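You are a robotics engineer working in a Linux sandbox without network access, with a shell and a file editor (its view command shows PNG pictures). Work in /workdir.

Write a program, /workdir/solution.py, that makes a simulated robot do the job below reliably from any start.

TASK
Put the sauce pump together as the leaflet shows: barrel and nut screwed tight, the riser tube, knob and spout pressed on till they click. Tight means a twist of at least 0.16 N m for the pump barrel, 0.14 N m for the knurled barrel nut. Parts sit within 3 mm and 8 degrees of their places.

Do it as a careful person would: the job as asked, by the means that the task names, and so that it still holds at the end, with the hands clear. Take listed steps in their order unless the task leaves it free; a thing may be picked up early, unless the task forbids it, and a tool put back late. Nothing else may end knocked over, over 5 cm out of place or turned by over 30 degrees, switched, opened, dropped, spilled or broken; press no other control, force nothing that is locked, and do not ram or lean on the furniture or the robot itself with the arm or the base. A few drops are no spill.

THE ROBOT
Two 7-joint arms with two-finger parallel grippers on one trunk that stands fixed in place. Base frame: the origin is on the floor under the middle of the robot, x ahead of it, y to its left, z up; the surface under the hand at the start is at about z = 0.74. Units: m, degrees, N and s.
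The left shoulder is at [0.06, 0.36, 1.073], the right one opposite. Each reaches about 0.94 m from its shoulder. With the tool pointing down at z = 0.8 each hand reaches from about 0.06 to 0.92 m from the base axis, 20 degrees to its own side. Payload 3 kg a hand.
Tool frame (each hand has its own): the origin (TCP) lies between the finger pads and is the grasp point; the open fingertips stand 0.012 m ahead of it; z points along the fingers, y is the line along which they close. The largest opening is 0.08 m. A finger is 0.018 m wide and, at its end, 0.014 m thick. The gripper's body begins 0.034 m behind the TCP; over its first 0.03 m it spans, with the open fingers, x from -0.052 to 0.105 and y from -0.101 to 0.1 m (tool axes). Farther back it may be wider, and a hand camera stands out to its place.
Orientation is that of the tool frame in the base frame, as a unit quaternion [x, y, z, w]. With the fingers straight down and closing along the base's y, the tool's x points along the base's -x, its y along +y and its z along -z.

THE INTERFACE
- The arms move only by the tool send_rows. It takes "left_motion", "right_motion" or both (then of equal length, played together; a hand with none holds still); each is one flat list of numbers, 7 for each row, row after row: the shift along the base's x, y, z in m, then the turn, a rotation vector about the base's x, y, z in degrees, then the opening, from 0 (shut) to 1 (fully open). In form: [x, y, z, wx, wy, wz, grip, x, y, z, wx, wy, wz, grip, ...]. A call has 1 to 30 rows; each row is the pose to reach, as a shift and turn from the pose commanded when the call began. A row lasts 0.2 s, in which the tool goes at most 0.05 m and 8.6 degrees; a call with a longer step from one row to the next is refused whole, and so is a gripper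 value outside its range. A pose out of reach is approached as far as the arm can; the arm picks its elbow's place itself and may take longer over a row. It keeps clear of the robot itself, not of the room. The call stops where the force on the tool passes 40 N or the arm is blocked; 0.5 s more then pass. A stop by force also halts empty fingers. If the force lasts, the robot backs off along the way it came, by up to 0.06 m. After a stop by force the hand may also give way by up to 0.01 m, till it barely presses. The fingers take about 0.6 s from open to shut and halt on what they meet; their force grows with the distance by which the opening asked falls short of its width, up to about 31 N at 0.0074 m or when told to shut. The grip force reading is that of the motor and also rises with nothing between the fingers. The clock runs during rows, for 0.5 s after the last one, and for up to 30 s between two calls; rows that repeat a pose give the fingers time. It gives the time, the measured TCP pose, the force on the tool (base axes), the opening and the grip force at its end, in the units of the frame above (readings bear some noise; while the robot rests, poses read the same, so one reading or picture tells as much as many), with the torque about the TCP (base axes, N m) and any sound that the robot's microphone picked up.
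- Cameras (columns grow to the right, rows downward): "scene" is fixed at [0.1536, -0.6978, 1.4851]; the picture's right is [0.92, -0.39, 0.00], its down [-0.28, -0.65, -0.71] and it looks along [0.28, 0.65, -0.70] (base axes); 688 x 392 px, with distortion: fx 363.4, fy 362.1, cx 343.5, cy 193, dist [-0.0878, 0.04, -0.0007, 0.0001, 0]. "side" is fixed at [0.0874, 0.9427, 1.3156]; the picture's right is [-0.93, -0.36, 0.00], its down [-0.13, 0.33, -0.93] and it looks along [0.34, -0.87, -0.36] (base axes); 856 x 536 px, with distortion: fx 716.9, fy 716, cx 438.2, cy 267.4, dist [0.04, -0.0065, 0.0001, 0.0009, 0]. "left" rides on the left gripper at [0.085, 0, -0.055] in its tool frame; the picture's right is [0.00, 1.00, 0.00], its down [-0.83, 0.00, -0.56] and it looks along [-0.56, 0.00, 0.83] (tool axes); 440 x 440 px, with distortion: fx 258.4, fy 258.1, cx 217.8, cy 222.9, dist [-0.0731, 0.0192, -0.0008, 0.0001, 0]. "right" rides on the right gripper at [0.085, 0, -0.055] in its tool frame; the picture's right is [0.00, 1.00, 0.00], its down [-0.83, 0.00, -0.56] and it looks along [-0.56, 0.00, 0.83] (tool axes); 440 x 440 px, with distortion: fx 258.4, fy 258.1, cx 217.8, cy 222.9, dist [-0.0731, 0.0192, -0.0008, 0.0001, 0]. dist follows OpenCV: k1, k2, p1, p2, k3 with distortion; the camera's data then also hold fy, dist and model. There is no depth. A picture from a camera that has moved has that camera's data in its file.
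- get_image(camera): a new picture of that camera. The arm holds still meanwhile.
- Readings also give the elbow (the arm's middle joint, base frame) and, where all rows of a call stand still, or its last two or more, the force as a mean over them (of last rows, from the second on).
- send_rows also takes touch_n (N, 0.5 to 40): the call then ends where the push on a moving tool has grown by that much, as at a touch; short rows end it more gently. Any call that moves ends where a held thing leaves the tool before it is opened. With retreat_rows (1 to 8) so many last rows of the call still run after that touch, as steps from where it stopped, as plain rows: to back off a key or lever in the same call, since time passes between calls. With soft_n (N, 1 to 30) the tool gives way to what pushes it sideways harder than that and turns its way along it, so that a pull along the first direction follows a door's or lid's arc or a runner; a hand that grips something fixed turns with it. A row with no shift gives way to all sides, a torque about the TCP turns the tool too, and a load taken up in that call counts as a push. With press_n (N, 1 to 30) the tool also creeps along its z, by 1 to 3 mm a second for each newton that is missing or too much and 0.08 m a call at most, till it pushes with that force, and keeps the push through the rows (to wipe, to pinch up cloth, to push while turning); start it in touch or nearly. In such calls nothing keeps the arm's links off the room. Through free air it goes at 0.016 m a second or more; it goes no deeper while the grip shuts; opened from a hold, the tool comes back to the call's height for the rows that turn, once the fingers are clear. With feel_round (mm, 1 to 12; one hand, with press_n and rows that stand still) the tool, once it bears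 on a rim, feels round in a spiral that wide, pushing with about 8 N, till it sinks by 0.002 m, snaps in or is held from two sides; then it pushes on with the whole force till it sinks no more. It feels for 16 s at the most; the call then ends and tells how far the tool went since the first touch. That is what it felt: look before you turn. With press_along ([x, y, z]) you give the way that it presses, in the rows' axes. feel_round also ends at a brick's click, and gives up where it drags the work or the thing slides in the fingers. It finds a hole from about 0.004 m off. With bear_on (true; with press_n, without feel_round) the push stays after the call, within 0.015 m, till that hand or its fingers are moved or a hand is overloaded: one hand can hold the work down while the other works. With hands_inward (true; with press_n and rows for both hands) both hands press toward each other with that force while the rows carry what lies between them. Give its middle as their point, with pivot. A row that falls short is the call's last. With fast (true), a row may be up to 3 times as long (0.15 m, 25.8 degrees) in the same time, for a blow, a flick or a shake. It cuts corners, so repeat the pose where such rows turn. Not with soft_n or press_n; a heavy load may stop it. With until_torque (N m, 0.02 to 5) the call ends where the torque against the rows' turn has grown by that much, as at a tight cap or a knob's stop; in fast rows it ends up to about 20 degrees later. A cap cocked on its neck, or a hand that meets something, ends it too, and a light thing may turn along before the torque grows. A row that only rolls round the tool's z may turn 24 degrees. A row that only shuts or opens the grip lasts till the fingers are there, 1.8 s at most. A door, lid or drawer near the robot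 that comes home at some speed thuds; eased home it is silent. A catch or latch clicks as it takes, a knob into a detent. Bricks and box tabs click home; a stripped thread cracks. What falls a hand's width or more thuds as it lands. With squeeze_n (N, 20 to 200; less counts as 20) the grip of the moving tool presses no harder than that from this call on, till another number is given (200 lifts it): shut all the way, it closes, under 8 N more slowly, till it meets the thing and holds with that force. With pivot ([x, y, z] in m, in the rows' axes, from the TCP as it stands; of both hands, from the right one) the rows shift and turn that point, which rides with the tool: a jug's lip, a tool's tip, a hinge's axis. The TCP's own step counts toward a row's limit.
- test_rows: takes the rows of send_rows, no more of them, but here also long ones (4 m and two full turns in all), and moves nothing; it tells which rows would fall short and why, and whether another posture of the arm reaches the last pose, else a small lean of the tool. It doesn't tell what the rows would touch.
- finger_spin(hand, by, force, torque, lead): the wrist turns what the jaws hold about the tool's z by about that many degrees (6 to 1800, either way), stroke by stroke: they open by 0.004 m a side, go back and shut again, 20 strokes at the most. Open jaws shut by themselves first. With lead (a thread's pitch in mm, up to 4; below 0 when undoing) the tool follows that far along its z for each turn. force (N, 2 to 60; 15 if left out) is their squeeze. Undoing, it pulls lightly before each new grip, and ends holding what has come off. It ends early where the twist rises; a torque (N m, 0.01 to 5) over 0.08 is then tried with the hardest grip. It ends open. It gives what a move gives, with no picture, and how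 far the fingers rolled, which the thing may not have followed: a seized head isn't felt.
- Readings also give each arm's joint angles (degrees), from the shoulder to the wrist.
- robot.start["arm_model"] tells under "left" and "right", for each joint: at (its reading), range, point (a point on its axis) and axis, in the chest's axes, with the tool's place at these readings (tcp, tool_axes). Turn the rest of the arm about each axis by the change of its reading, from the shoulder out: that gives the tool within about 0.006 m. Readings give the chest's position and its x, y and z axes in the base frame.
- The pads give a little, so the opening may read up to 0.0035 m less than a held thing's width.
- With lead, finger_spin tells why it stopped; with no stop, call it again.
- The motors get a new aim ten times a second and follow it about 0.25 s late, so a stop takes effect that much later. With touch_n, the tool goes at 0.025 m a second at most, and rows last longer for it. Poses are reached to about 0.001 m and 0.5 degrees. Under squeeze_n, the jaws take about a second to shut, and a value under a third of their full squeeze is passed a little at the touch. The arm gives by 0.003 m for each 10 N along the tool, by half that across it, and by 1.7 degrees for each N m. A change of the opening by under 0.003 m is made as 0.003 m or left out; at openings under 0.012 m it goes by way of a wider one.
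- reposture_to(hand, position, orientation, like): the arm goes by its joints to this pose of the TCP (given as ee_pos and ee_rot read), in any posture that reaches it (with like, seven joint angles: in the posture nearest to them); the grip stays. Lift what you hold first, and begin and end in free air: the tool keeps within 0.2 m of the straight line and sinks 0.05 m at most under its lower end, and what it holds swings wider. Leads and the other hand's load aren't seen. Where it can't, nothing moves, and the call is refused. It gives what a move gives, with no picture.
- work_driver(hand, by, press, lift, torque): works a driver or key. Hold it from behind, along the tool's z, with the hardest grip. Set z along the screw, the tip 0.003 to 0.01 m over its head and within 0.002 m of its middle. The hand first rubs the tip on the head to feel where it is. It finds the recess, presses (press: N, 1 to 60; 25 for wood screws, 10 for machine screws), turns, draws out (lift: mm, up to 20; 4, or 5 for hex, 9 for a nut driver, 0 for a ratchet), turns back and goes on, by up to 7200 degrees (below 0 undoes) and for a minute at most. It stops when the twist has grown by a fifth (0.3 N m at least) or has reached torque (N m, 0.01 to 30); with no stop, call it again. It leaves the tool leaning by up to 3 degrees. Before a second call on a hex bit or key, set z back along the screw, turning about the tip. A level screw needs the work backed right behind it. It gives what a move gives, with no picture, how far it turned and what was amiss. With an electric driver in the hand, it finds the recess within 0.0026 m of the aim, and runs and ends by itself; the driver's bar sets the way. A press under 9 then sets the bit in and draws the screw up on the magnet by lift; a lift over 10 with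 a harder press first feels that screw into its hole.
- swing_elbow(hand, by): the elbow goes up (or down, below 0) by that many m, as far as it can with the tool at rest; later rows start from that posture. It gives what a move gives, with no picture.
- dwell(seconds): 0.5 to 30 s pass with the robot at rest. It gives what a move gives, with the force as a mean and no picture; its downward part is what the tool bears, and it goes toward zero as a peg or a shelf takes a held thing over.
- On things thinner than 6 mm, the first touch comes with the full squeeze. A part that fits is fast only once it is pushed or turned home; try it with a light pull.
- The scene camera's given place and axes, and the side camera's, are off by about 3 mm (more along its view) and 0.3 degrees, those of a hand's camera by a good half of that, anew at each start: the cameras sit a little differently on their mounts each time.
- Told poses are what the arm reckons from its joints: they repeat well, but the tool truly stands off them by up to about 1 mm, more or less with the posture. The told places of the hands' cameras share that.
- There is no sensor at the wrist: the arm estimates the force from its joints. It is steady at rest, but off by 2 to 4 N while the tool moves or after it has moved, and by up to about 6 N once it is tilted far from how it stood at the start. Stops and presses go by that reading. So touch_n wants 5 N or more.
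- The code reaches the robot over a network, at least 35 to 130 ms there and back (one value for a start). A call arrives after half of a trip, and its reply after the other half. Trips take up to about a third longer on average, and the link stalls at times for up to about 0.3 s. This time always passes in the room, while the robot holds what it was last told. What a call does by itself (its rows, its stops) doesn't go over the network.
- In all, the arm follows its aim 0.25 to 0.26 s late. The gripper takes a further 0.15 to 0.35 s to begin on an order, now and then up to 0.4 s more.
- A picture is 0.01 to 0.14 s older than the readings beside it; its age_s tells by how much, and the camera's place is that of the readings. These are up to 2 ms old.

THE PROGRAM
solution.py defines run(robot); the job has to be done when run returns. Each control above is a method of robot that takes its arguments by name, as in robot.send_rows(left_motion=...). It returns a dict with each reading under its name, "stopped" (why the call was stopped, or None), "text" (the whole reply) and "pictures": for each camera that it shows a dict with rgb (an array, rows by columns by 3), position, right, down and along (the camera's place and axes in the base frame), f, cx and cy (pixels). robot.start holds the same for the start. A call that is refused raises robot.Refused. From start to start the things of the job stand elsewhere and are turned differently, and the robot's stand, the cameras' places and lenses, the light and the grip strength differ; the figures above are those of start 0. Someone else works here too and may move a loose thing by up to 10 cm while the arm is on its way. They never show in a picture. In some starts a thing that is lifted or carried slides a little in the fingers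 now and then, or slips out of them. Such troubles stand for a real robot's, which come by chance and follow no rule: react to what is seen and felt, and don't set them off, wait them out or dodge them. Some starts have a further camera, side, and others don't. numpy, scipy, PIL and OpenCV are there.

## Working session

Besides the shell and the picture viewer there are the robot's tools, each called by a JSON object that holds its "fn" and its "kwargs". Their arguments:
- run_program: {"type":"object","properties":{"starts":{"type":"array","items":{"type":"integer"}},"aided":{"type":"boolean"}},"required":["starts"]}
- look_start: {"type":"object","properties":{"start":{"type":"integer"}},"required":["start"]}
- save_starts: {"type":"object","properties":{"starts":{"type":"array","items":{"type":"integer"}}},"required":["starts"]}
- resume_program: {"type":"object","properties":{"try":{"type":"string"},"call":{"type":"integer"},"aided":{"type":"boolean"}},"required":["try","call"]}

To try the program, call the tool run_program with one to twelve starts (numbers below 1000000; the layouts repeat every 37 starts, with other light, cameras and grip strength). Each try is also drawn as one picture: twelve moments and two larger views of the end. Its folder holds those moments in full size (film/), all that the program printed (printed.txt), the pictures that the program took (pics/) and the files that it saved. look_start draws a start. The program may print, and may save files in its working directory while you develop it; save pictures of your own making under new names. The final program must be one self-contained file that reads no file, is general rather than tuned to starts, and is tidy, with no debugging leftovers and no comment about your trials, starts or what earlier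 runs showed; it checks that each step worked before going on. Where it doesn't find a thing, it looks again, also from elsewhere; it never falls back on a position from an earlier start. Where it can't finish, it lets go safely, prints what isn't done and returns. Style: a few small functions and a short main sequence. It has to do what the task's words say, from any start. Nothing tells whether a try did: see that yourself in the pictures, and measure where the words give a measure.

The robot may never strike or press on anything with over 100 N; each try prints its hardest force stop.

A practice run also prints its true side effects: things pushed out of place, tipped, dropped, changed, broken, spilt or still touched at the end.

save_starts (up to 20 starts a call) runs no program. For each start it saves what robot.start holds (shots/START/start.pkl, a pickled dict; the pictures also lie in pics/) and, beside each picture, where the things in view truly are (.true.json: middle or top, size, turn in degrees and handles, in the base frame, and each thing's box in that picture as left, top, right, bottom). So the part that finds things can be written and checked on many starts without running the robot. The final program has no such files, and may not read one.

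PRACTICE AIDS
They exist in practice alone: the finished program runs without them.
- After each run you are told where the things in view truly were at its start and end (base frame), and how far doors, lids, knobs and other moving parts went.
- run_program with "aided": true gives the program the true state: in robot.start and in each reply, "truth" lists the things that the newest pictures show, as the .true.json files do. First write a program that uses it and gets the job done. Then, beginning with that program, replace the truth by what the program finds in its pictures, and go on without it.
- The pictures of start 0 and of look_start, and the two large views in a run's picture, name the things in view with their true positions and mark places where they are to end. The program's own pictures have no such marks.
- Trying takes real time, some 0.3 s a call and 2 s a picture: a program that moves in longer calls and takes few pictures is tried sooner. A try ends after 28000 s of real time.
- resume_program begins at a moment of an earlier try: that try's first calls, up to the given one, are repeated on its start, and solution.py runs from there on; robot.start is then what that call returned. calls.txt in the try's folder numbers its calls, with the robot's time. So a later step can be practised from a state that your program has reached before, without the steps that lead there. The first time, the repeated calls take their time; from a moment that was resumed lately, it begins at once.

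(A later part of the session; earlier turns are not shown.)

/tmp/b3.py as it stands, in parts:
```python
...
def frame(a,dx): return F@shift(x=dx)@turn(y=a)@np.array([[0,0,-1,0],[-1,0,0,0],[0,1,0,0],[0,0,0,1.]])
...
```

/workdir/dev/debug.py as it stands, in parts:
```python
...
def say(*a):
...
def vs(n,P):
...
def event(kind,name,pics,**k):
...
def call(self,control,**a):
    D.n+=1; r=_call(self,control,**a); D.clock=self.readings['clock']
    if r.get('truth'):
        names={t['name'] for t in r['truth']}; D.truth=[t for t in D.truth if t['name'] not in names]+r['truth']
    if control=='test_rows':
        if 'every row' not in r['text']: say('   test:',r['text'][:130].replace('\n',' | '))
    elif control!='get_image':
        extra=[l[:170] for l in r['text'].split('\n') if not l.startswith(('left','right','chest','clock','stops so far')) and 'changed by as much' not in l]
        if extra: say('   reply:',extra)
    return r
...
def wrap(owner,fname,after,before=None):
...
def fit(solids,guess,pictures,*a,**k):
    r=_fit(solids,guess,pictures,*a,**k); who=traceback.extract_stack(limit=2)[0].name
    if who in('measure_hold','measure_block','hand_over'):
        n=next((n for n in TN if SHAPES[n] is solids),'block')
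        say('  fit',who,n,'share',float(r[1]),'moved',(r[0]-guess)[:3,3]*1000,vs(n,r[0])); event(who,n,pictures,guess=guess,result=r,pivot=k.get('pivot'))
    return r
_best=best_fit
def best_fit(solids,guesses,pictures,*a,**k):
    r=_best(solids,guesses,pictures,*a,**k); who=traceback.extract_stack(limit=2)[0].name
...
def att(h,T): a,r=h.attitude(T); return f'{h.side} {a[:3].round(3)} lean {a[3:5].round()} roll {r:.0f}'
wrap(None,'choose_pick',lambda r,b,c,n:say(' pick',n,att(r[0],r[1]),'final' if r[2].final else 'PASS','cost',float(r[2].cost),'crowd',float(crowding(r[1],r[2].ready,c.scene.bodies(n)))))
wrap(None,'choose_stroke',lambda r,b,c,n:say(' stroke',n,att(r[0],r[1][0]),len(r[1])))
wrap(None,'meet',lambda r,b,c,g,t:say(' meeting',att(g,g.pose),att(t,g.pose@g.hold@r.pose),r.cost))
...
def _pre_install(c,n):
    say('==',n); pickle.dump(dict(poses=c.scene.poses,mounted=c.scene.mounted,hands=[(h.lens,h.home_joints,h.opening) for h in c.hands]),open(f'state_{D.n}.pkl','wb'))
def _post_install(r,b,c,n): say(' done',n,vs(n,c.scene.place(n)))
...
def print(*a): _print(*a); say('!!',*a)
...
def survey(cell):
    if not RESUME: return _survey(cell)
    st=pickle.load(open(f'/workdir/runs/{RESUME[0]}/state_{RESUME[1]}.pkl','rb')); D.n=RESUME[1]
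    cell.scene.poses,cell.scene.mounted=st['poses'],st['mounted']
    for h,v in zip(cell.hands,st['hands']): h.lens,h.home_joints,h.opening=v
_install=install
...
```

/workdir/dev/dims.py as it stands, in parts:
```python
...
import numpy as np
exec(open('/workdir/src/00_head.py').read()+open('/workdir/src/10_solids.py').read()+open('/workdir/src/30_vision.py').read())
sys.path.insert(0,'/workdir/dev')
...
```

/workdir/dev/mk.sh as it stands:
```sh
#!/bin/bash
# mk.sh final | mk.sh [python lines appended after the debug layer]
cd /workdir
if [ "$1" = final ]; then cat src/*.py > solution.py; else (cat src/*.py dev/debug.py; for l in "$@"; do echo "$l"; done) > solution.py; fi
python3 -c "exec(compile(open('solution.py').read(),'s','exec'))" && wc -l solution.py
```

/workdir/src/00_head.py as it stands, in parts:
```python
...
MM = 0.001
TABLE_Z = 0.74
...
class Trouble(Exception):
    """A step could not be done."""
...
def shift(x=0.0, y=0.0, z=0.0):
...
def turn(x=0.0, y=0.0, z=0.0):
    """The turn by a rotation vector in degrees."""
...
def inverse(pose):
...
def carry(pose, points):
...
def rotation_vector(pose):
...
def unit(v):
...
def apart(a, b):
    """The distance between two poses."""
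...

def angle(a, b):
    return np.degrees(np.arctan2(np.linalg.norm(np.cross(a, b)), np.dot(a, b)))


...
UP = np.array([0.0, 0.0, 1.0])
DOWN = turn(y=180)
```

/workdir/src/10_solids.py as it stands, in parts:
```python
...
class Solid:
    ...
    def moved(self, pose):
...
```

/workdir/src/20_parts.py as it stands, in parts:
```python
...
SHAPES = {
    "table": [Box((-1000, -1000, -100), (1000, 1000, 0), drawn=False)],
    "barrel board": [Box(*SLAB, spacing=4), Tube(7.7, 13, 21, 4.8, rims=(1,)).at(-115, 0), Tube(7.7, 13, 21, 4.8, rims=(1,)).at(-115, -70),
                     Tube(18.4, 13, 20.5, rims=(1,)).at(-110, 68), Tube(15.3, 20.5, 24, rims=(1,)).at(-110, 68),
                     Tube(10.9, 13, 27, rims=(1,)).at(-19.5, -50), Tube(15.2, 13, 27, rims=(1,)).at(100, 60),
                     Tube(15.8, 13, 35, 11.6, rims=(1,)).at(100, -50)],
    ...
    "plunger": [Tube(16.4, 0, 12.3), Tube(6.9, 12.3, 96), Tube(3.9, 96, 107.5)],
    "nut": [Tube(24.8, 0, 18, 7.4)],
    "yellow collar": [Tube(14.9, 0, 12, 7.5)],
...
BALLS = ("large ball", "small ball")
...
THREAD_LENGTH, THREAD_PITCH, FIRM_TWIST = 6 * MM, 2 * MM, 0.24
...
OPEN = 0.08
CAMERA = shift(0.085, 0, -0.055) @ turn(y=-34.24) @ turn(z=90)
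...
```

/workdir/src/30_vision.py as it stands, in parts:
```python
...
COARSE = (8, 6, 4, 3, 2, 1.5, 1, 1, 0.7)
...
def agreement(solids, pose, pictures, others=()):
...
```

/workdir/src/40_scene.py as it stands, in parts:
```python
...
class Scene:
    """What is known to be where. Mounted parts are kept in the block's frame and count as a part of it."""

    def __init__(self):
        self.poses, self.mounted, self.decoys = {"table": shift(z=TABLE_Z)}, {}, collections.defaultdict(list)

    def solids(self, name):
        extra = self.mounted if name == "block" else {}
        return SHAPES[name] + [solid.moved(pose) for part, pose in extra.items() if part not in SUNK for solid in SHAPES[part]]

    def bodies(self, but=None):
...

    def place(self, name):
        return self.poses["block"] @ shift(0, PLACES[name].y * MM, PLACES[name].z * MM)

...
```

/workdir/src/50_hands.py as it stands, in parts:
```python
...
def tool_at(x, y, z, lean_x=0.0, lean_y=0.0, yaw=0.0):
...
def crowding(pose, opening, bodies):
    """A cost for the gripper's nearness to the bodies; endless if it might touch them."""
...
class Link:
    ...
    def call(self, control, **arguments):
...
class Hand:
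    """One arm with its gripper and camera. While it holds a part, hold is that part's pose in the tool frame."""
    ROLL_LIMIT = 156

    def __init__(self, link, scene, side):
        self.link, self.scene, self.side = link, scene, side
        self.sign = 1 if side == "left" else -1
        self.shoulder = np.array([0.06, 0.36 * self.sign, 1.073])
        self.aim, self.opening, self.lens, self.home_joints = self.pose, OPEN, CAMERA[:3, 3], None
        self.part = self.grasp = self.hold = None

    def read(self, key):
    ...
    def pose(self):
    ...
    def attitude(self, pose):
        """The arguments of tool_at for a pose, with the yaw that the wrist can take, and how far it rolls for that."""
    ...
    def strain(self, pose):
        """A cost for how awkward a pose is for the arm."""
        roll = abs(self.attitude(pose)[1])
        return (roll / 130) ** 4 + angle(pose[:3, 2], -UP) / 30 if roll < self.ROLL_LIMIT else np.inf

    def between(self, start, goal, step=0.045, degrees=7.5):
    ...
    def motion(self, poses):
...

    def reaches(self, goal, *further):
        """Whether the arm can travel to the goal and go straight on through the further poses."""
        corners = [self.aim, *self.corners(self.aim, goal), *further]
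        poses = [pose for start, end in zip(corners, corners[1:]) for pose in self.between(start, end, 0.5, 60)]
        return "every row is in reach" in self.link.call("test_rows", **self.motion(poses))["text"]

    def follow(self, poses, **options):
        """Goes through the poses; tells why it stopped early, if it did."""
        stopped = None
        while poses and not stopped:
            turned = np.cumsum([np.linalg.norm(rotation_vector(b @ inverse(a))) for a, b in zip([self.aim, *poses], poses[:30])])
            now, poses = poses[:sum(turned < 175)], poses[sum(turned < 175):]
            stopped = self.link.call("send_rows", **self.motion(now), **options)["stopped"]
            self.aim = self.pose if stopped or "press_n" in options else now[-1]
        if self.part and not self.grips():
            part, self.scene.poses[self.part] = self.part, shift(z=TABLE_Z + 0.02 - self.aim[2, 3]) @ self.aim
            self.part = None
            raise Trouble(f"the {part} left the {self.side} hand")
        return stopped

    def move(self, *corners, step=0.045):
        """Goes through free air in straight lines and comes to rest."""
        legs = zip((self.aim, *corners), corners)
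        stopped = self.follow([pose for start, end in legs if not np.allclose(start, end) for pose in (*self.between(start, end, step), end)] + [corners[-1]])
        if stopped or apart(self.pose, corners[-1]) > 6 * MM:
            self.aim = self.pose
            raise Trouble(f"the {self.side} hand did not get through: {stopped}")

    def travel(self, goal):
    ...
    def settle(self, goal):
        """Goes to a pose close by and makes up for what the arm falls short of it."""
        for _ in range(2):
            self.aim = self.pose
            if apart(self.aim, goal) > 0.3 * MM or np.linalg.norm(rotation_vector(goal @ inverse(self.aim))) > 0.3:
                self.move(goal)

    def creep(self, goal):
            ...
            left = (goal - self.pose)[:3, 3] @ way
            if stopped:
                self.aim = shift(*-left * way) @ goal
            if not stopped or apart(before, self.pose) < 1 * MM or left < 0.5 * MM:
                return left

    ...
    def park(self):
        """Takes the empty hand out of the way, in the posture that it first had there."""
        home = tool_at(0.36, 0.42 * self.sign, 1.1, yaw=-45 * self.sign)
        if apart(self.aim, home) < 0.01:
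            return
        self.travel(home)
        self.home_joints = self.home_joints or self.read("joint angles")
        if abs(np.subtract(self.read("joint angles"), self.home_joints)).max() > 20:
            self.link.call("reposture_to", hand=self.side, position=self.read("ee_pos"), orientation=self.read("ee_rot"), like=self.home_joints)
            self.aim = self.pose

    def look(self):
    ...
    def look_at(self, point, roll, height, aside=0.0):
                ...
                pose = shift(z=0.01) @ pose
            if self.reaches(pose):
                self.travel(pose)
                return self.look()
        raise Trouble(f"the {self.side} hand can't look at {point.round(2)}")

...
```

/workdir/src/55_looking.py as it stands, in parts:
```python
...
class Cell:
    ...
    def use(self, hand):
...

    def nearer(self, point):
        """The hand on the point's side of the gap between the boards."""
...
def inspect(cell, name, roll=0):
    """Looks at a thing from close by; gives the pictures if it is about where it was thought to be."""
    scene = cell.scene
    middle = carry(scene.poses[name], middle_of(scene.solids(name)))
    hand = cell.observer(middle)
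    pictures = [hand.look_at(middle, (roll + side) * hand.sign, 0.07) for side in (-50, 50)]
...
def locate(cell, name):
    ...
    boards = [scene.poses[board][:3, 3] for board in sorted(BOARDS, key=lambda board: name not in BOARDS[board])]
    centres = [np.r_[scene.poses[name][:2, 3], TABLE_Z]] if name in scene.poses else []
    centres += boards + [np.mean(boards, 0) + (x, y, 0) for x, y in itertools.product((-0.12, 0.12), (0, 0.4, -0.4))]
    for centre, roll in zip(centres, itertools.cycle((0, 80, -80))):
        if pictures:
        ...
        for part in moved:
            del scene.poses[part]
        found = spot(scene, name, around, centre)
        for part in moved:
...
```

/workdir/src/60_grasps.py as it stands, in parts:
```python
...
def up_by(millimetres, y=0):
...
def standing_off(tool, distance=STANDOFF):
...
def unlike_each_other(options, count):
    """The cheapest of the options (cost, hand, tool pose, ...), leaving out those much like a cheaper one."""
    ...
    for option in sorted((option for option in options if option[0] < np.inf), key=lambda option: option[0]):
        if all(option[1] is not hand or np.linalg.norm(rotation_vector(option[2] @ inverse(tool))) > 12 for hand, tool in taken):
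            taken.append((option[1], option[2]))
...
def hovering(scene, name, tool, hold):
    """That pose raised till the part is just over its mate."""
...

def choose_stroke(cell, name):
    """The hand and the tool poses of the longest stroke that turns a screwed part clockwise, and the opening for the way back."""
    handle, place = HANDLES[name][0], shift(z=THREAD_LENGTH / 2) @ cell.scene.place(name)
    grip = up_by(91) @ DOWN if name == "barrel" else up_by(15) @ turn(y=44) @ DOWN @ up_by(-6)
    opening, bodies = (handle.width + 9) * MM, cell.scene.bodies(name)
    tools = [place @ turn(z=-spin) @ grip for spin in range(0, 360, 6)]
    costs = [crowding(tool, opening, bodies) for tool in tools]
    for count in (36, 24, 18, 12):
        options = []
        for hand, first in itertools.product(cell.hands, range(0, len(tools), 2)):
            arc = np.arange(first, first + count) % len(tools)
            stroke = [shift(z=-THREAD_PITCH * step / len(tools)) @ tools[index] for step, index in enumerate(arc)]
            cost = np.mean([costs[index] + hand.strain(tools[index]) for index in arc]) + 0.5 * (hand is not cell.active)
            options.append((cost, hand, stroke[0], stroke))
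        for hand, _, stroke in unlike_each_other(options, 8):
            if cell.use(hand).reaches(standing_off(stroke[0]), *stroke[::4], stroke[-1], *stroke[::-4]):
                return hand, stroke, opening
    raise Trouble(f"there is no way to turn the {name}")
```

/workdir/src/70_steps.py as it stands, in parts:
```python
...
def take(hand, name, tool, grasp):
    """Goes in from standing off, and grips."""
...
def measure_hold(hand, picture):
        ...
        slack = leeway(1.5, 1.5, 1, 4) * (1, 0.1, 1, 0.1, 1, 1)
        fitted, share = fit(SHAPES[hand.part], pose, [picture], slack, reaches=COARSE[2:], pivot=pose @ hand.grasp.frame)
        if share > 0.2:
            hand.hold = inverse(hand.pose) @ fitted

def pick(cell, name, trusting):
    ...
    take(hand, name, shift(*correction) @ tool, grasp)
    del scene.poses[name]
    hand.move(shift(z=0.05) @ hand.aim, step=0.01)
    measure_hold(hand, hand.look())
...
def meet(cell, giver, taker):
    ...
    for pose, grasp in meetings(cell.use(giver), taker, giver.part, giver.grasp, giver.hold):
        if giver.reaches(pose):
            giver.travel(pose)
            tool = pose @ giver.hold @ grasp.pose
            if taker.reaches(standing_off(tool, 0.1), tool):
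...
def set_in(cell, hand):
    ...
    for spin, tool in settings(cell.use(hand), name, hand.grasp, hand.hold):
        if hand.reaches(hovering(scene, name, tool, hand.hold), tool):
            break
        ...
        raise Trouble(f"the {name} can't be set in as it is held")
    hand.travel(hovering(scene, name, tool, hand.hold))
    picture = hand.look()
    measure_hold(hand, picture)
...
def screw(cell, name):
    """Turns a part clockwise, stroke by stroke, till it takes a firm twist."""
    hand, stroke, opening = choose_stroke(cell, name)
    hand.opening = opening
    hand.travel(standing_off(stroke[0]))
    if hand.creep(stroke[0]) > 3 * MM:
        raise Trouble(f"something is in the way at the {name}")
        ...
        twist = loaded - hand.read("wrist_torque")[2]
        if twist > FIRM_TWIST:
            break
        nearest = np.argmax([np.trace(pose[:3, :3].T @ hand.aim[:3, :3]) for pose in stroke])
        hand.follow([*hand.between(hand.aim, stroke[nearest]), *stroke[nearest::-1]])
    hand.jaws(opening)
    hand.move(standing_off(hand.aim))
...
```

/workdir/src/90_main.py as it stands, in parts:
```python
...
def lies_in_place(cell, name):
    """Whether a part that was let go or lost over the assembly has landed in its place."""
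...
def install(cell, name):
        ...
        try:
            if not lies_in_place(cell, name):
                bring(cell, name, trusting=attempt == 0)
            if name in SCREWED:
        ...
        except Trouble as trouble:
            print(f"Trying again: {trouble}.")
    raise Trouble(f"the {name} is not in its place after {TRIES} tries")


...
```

```bash
cd /workdir; python3 - <<'EOF'
import re
def sub(f,a,b,n=1):
    s=open(f).read(); assert s.count(a)>=1,(f,a); assert n==0 or s.count(a)==n,(f,a,s.count(a)); open(f,'w').write(s.replace(a,b))
H='src/50_hands.py'
sub(H,'''    ROLL_LIMIT = 156
''','''    ROLL_LIMIT, HOME_JOINTS = 156, [0, -47, 0, 155, 0, 72, -47]
''')
sub(H,'''self.aim, self.opening, self.lens, self.home_joints = self.pose, OPEN, CAMERA[:3, 3], None''','''self.aim, self.opening, self.lens, self.failures = self.pose, OPEN, CAMERA[:3, 3], []''')
sub(H,'''        """A cost for how awkward a pose is for the arm."""
        roll = abs(self.attitude(pose)[1])
        return (roll / 130) ** 4 + angle(pose[:3, 2], -UP) / 30 if roll < self.ROLL_LIMIT else np.inf
''','''        """A cost for how awkward a pose is for the arm, and for being like one in which something went wrong."""
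        roll, stretch = abs(self.attitude(pose)[1]), np.linalg.norm(carry(pose, -0.2 * UP) - self.shoulder)
        cost = (roll / 130) ** 4 + angle(pose[:3, 2], -UP) / 30 + np.exp((abs(stretch - 0.52) - 0.2) / 0.04)
        cost += 2 * sum(apart(pose, failure) < 0.1 and turn_between(pose, failure) < 20 for failure in self.failures)
        return cost if roll < self.ROLL_LIMIT else np.inf
''')
sub('src/00_head.py','''def angle(a, b):''','''def turn_between(a, b):
    """The angle between two poses."""
    return np.degrees(np.arccos(np.clip((a[:3, :3] * b[:3, :3]).sum() / 2 - 0.5, -1, 1)))


def angle(a, b):''')
sub(H,'''    def reaches(self, goal, *further):
        """Whether the arm can travel to the goal and go straight on through the further poses."""
        corners = [self.aim, *self.corners(self.aim, goal), *further]
        poses = [pose for start, end in zip(corners, corners[1:]) for pose in self.between(start, end, 0.5, 60)]
        return "every row is in reach" in self.link.call("test_rows", **self.motion(poses))["text"]
''','''    def passes(self, *corners):
        """Whether the arm can go in straight lines through these poses."""
        poses = [pose for start, end in zip((self.aim, *corners), corners) for pose in self.between(start, end, 0.5, 60)]
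        return "every row is in reach" in self.link.call("test_rows", **self.motion(poses[:30]))["text"]

    def reaches(self, goal, *further):
        """Whether the arm can travel to the goal and go straight on through the further poses."""
        return self.passes(*self.corners(self.aim, goal), *further)

    def arrives(self, goal, *further):
        """Travels to the goal if it reaches it; tells whether it is there and can go on."""
        return self.reaches(goal, *further) and not self.follow(self.way(*self.corners(self.aim, goal))) and (not further or self.passes(*further))
''')
sub(H,'''            turned = np.cumsum([np.linalg.norm(rotation_vector(b @ inverse(a))) for a, b in zip([self.aim, *poses], poses[:30])])''','''            turned = np.cumsum([turn_between(a, b) for a, b in zip([self.aim, *poses], poses[:30])])''')
sub(H,'''            stopped = self.link.call("send_rows", **self.motion(now), **options)["stopped"]
''','''            reply = self.link.call("send_rows", **self.motion(now), **options)
            stopped = reply["stopped"] or ("out of reach" if "out of reach" in reply["text"] else None)
''')
sub(H,'''            part, self.scene.poses[self.part] = self.part, shift(z=TABLE_Z + 0.02 - self.aim[2, 3]) @ self.aim
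            self.part = None
''','''            part, self.part = self.part, None
            self.scene.traces[part] = self.pose[:3, 3]
''')
sub(H,'''    def move(self, *corners, step=0.045):
        """Goes through free air in straight lines and comes to rest."""
        legs = zip((self.aim, *corners), corners)
        stopped = self.follow([pose for start, end in legs if not np.allclose(start, end) for pose in (*self.between(start, end, step), end)] + [corners[-1]])
        if stopped or apart(self.pose, corners[-1]) > 6 * MM:
            self.aim = self.pose
            raise Trouble(f"the {self.side} hand did not get through: {stopped}")
''','''    def way(self, *corners, step=0.045):
        """The rows that lead in straight lines through the corners and come to rest."""
        legs = zip((self.aim, *corners), corners)
        return [pose for start, end in legs if not np.allclose(start, end) for pose in (*self.between(start, end, step), end)] + [corners[-1]]

    def move(self, *corners, step=0.045):
        """Goes through free air."""
        stopped = self.follow(self.way(*corners, step=step))
        if stopped:
            raise Trouble(f"the {self.side} hand did not get through: {stopped}")
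''')
sub(H,'''np.linalg.norm(rotation_vector(goal @ inverse(self.aim))) > 0.3''','''turn_between(self.aim, goal) > 0.3''')
sub(H,'''            if stopped:
                self.aim = shift(*-left * way) @ goal
''','''            if stopped == "out of reach":
                raise Trouble(f"the {self.side} hand is at the end of its reach")
            if stopped:
                self.aim = shift(*-left * way) @ goal
''')
sub(H,'''        """Takes the empty hand out of the way, in the posture that it first had there."""
        home = tool_at(0.36, 0.42 * self.sign, 1.1, yaw=-45 * self.sign)
        if apart(self.aim, home) < 0.01:
            return
        self.travel(home)
        self.home_joints = self.home_joints or self.read("joint angles")
        if abs(np.subtract(self.read("joint angles"), self.home_joints)).max() > 20:
            self.link.call("reposture_to", hand=self.side, position=self.read("ee_pos"), orientation=self.read("ee_rot"), like=self.home_joints)
            self.aim = self.pose
''','''        """Takes the hand out of the way, with the arm in an easy posture."""
        home = tool_at(0.36, 0.42 * self.sign, 1.1, yaw=45 if self.sign < 0 else -45)
        if apart(self.aim, home) < 0.01:
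            return
        raised, *onward = self.corners(self.aim, home)
        if not self.passes(raised):
            raised = shift(*0.05 * unit(self.shoulder - raised[:3, 3]) * (1, 1, 0)) @ raised
        self.move(raised)
        if self.follow(self.way(*onward)) or abs(np.subtract(self.read("joint angles"), self.HOME_JOINTS)).max() > 35:
            quaternion = Rotation.from_matrix(home[:3, :3]).as_quat()
            self.link.call("reposture_to", hand=self.side, position=home[:3, 3].tolist(), orientation=quaternion.tolist(), like=self.HOME_JOINTS)
            self.aim = self.pose
''')
sub(H,'yaw=45 if self.sign < 0 else -45','yaw=-45 * self.sign')
sub(H,'''            if self.reaches(pose):
                self.travel(pose)
                return self.look()''','''            if self.arrives(pose):
                return self.look()''')
S='src/40_scene.py'
sub(S,'''    """What is known to be where. Mounted parts are kept in the block's frame and count as a part of it."""''','''    """What is known to be where. Mounted parts are kept in the block's frame and count as a part of it.
    A trace is the point where a part was lost; decoys are points where something else was taken for it."""''')
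sub(S,'''self.poses, self.mounted, self.decoys = {"table": shift(z=TABLE_Z)}, {}, collections.defaultdict(list)''','''self.poses, self.mounted, self.traces, self.decoys = {"table": shift(z=TABLE_Z)}, {}, {}, collections.defaultdict(list)''')
sub(S,'''    def place(self, name):''','''    def last_known(self, name):
        """The point on the table over which a thing was last known to be, or None."""
        point = self.poses[name][:3, 3] if name in self.poses else self.traces.get(name)
        return None if point is None else np.r_[point[:2], TABLE_Z]

    def place(self, name):''')
K='src/55_looking.py'
sub(K,'''    def nearer(self, point):''','''    def stand_back(self):
        for hand in sorted(self.hands, key=lambda hand: bool(hand.part)):
            hand.park()

    def nearer(self, point):''')
sub(K,'''    centres = [np.r_[scene.poses[name][:2, 3], TABLE_Z]] if name in scene.poses else []
    centres += boards + [np.mean(boards, 0) + (x, y, 0) for x, y in itertools.product((-0.12, 0.12), (0, 0.4, -0.4))]
    for centre, roll in zip(centres, itertools.cycle((0, 80, -80))):''','''    centres = [scene.last_known(name), *boards, *(np.mean(boards, 0) + (x, y, 0) for x, y in itertools.product((-0.12, 0.12), (0, 0.4, -0.4)))]
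    for centre, roll in zip([centre for centre in centres if centre is not None], itertools.cycle((0, 80, -80))):''')
sub(K,'''            del scene.poses[part]
''','''            scene.traces[part] = scene.poses.pop(part)[:3, 3]
''')
G='src/60_grasps.py'
sub(G,'''np.linalg.norm(rotation_vector(option[2] @ inverse(tool))) > 12''','''turn_between(option[2], tool) > 12''')
sub(G,'''    grip = up_by(91) @ DOWN if name == "barrel" else up_by(15) @ turn(y=44) @ DOWN @ up_by(-6)
    opening, bodies = (handle.width + 9) * MM, cell.scene.bodies(name)
    tools = [place @ turn(z=-spin) @ grip for spin in range(0, 360, 6)]
    costs = [crowding(tool, opening, bodies) for tool in tools]
    for count in (36, 24, 18, 12):
        options = []
        for hand, first in itertools.product(cell.hands, range(0, len(tools), 2)):
            arc = np.arange(first, first + count) % len(tools)
            stroke = [shift(z=-THREAD_PITCH * step / len(tools)) @ tools[index] for step, index in enumerate(arc)]
            cost = np.mean([costs[index] + hand.strain(tools[index]) for index in arc]) + 0.5 * (hand is not cell.active)
            options.append((cost, hand, stroke[0], stroke))
        for hand, _, stroke in unlike_each_other(options, 8):
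            if cell.use(hand).reaches(standing_off(stroke[0]), *stroke[::4], stroke[-1], *stroke[::-4]):
                return hand, stroke, opening
''','''    grips = [up_by(91) @ DOWN] if name == "barrel" else [up_by(15) @ turn(y=pitch) @ DOWN @ up_by(-6) for pitch in (44, -44)]
    opening, bodies = (handle.width + 9) * MM, cell.scene.bodies(name)
    rounds = [(hand, [place @ turn(z=-spin) @ grip for spin in range(0, 360, 6)]) for hand in cell.hands for grip in grips]
    costs = [[crowding(tool, opening, bodies) + hand.strain(tool) + 0.5 * (hand is not cell.active) for tool in tools] for hand, tools in rounds]
    for count in (36, 24, 18, 12)[name != "barrel":]:
        options = []
        for ((hand, tools), cost), first in itertools.product(zip(rounds, costs), range(0, 60, 2)):
            arc = np.arange(first, first + count) % 60
            stroke = [shift(z=-THREAD_PITCH * step / 60) @ tools[index] for step, index in enumerate(arc)]
            options.append((np.take(cost, arc).mean(), hand, stroke[0], stroke))
        for hand, _, stroke in unlike_each_other(options, 8):
            cell.use(hand).opening = opening
            if hand.arrives(standing_off(stroke[0]), *stroke[::4], stroke[-1], *stroke[::-4]):
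                return hand, stroke, opening
''')
sub(G,'''def choose_stroke(cell, name):
    """The hand and the tool poses of the longest stroke that turns a screwed part clockwise, and the opening for the way back."""''','''def go_to_stroke(cell, name):
    """Brings a hand to the longest stroke that turns a screwed part clockwise; gives it, the tool poses and the opening for the way back."""''')
T='src/70_steps.py'
sub(T,'''    hand, stroke, opening = choose_stroke(cell, name)
    hand.opening = opening
    hand.travel(standing_off(stroke[0]))
''','''    hand, stroke, opening = go_to_stroke(cell, name)
''')
sub(T,'''        if twist > FIRM_TWIST:
            break
        nearest = np.argmax([np.trace(pose[:3, :3].T @ hand.aim[:3, :3]) for pose in stroke])
        hand.follow([*hand.between(hand.aim, stroke[nearest]), *stroke[nearest::-1]])
''','''        nearest = np.argmin([turn_between(pose, hand.aim) for pose in stroke])
        hand.follow([*hand.between(hand.aim, stroke[nearest]), *stroke[nearest::-3 if name == "barrel" else -1], stroke[0]])
        if twist > FIRM_TWIST:
            break
''')
sub(T,'''        fitted, share = fit(SHAPES[hand.part], pose, [picture], slack, reaches=COARSE[2:], pivot=pose @ hand.grasp.frame)
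        if share > 0.2:
''','''        slid = [pose, *(hand.pose @ shift(x * MM, 0, z * MM) @ hand.hold for x, z in ((5, 0), (-5, 0), (0, 5), (0, -5), (0, 10)))]
        fits = [fit(SHAPES[hand.part], guess, [picture], slack, reaches=COARSE[2:], pivot=guess @ hand.grasp.frame) for guess in slid]
        fitted, share = max(fits, key=lambda found: found[1] * (1.2 if found is fits[0] else 1))
        if share > 0.2:
''')
sub(T,'''        if giver.reaches(pose):
            giver.travel(pose)
''','''        if giver.arrives(pose):
''')
sub(T,'''        if hand.reaches(hovering(scene, name, tool, hand.hold), tool):''','''        if hand.arrives(hovering(scene, name, tool, hand.hold), shift(z=-0.015) @ tool):''')
sub(T,'''    hand.travel(hovering(scene, name, tool, hand.hold))
''','')
M='src/90_main.py'
sub(M,'''    scene = cell.scene
    near = name in scene.poses and "block" in scene.poses and np.hypot(*(scene.poses[name] - scene.place(name))[:2, 3]) < 0.02
    return near and''','''    scene, point = cell.scene, cell.scene.last_known(name)
    near = point is not None and "block" in scene.poses and np.hypot(*(point - scene.place(name)[:3, 3])[:2]) < 0.03
    return near and''')
sub(M,'''        try:
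            if not lies_in_place(cell, name):''','''        try:
            if attempt:
                cell.stand_back()
            if not lies_in_place(cell, name):''')
sub(M,'''                del scene.poses[name]
''','''                scene.poses.pop(name, None)
''')
sub(M,'''            print(f"Trying again: {trouble}.")
''','''            print(f"Trying again: {trouble}.")
            cell.active.failures.append(cell.active.aim)
''')
D='dev/debug.py'
sub(D,"if not l.startswith(('left','right','chest','clock','stops so far')) and 'changed by as much' not in l]","if (not l.startswith(('left','right','chest','clock','stops so far')) or 'out of reach' in l) and 'changed by as much' not in l]\n        if control=='reposture_to': say('   reposture',a['hand'])")
sub(D,"wrap(None,'choose_stroke',lambda r,b,c,n:say(' stroke',n,att(r[0],r[1][0]),len(r[1])))","wrap(None,'go_to_stroke',lambda r,b,c,n:say(' stroke',n,att(r[0],r[1][0]),len(r[1]),'camz',float(r[1][0][2,0]),r[0].read('joint angles')))\nwrap(None,'lower',lambda r,b,h,n,g:say('  lowered',r,att(h,g),[round(q) for q in h.read('joint angles')]))")
sub(D,"hands=[(h.lens,h.home_joints,h.opening) for h in c.hands]","hands=[(h.lens,h.opening) for h in c.hands]")
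sub(D,"h.lens,h.home_joints,h.opening=v","h.lens,h.opening=v")
sub(D,"    if who in('measure_hold','measure_block','hand_over'):","    if who in('measure_block','hand_over'):")
sub(D,"_best=best_fit\n","""def _hold(r,b,h,p):
    if h.part in(*BALLS,'seal'): return
    P=h.pose@h.hold; say('  hold',h.part,'share',float(agreement(SHAPES[h.part],P,[p])),'moved(tool)',(carry(h.hold,h.grasp.frame[:3,3])-carry(b,h.grasp.frame[:3,3]))*1000,'turned',float(angle(b[:3,2],h.hold[:3,2])),vs(h.part,P)); event('measure_hold',h.part,[p],guess=h.pose@b,result=(P,0),pivot=h.pose@b@h.grasp.frame)
wrap(None,'measure_hold',_hold,lambda h,p:h.hold)
_best=best_fit
""")
EOF
sed -i 's/    "nut": \[Tube(24.8, 0, 18, 7.4)\],/    "nut": [Tube(24.8, 0, 14, 20.4, rims=(0,)), Tube(24.8, 14, 18, 7.4, rims=(1,))],/' src/20_parts.py; dev/mk.sh; grep -n '"nut"' src/20_parts.py
```

```text
1654 solution.py
31:    "nut": [Tube(24.8, 0, 14, 20.4, rims=(0,)), Tube(24.8, 14, 18, 7.4, rims=(1,))],
39:          "lid board": ("yellow collar", "green collar", "lid", "knob", "nut", "spout")}
60:    "nut": Place(0, 114, "plunger", 163),
66:SCREWED, PRESSED, KEYED = ("barrel", "nut"), ("riser", "knob", "spout"), ("lid", "spout")
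```

```bash
cd /workdir; sed -i 's/\*stroke\[nearest::-3 if name == "barrel" else -1\], stroke\[0\]\])/*stroke[nearest::-1]])/' src/70_steps.py; grep -n "nearest" src/70_steps.py; dev/mk.sh; python3 -m pyflakes solution.py 2>/dev/null | head
```

```text
183:        nearest = np.argmin([turn_between(pose, hand.aim) for pose in stroke])
184:        hand.follow([*hand.between(hand.aim, stroke[nearest]), *stroke[nearest::-1]])
1654 solution.py
```

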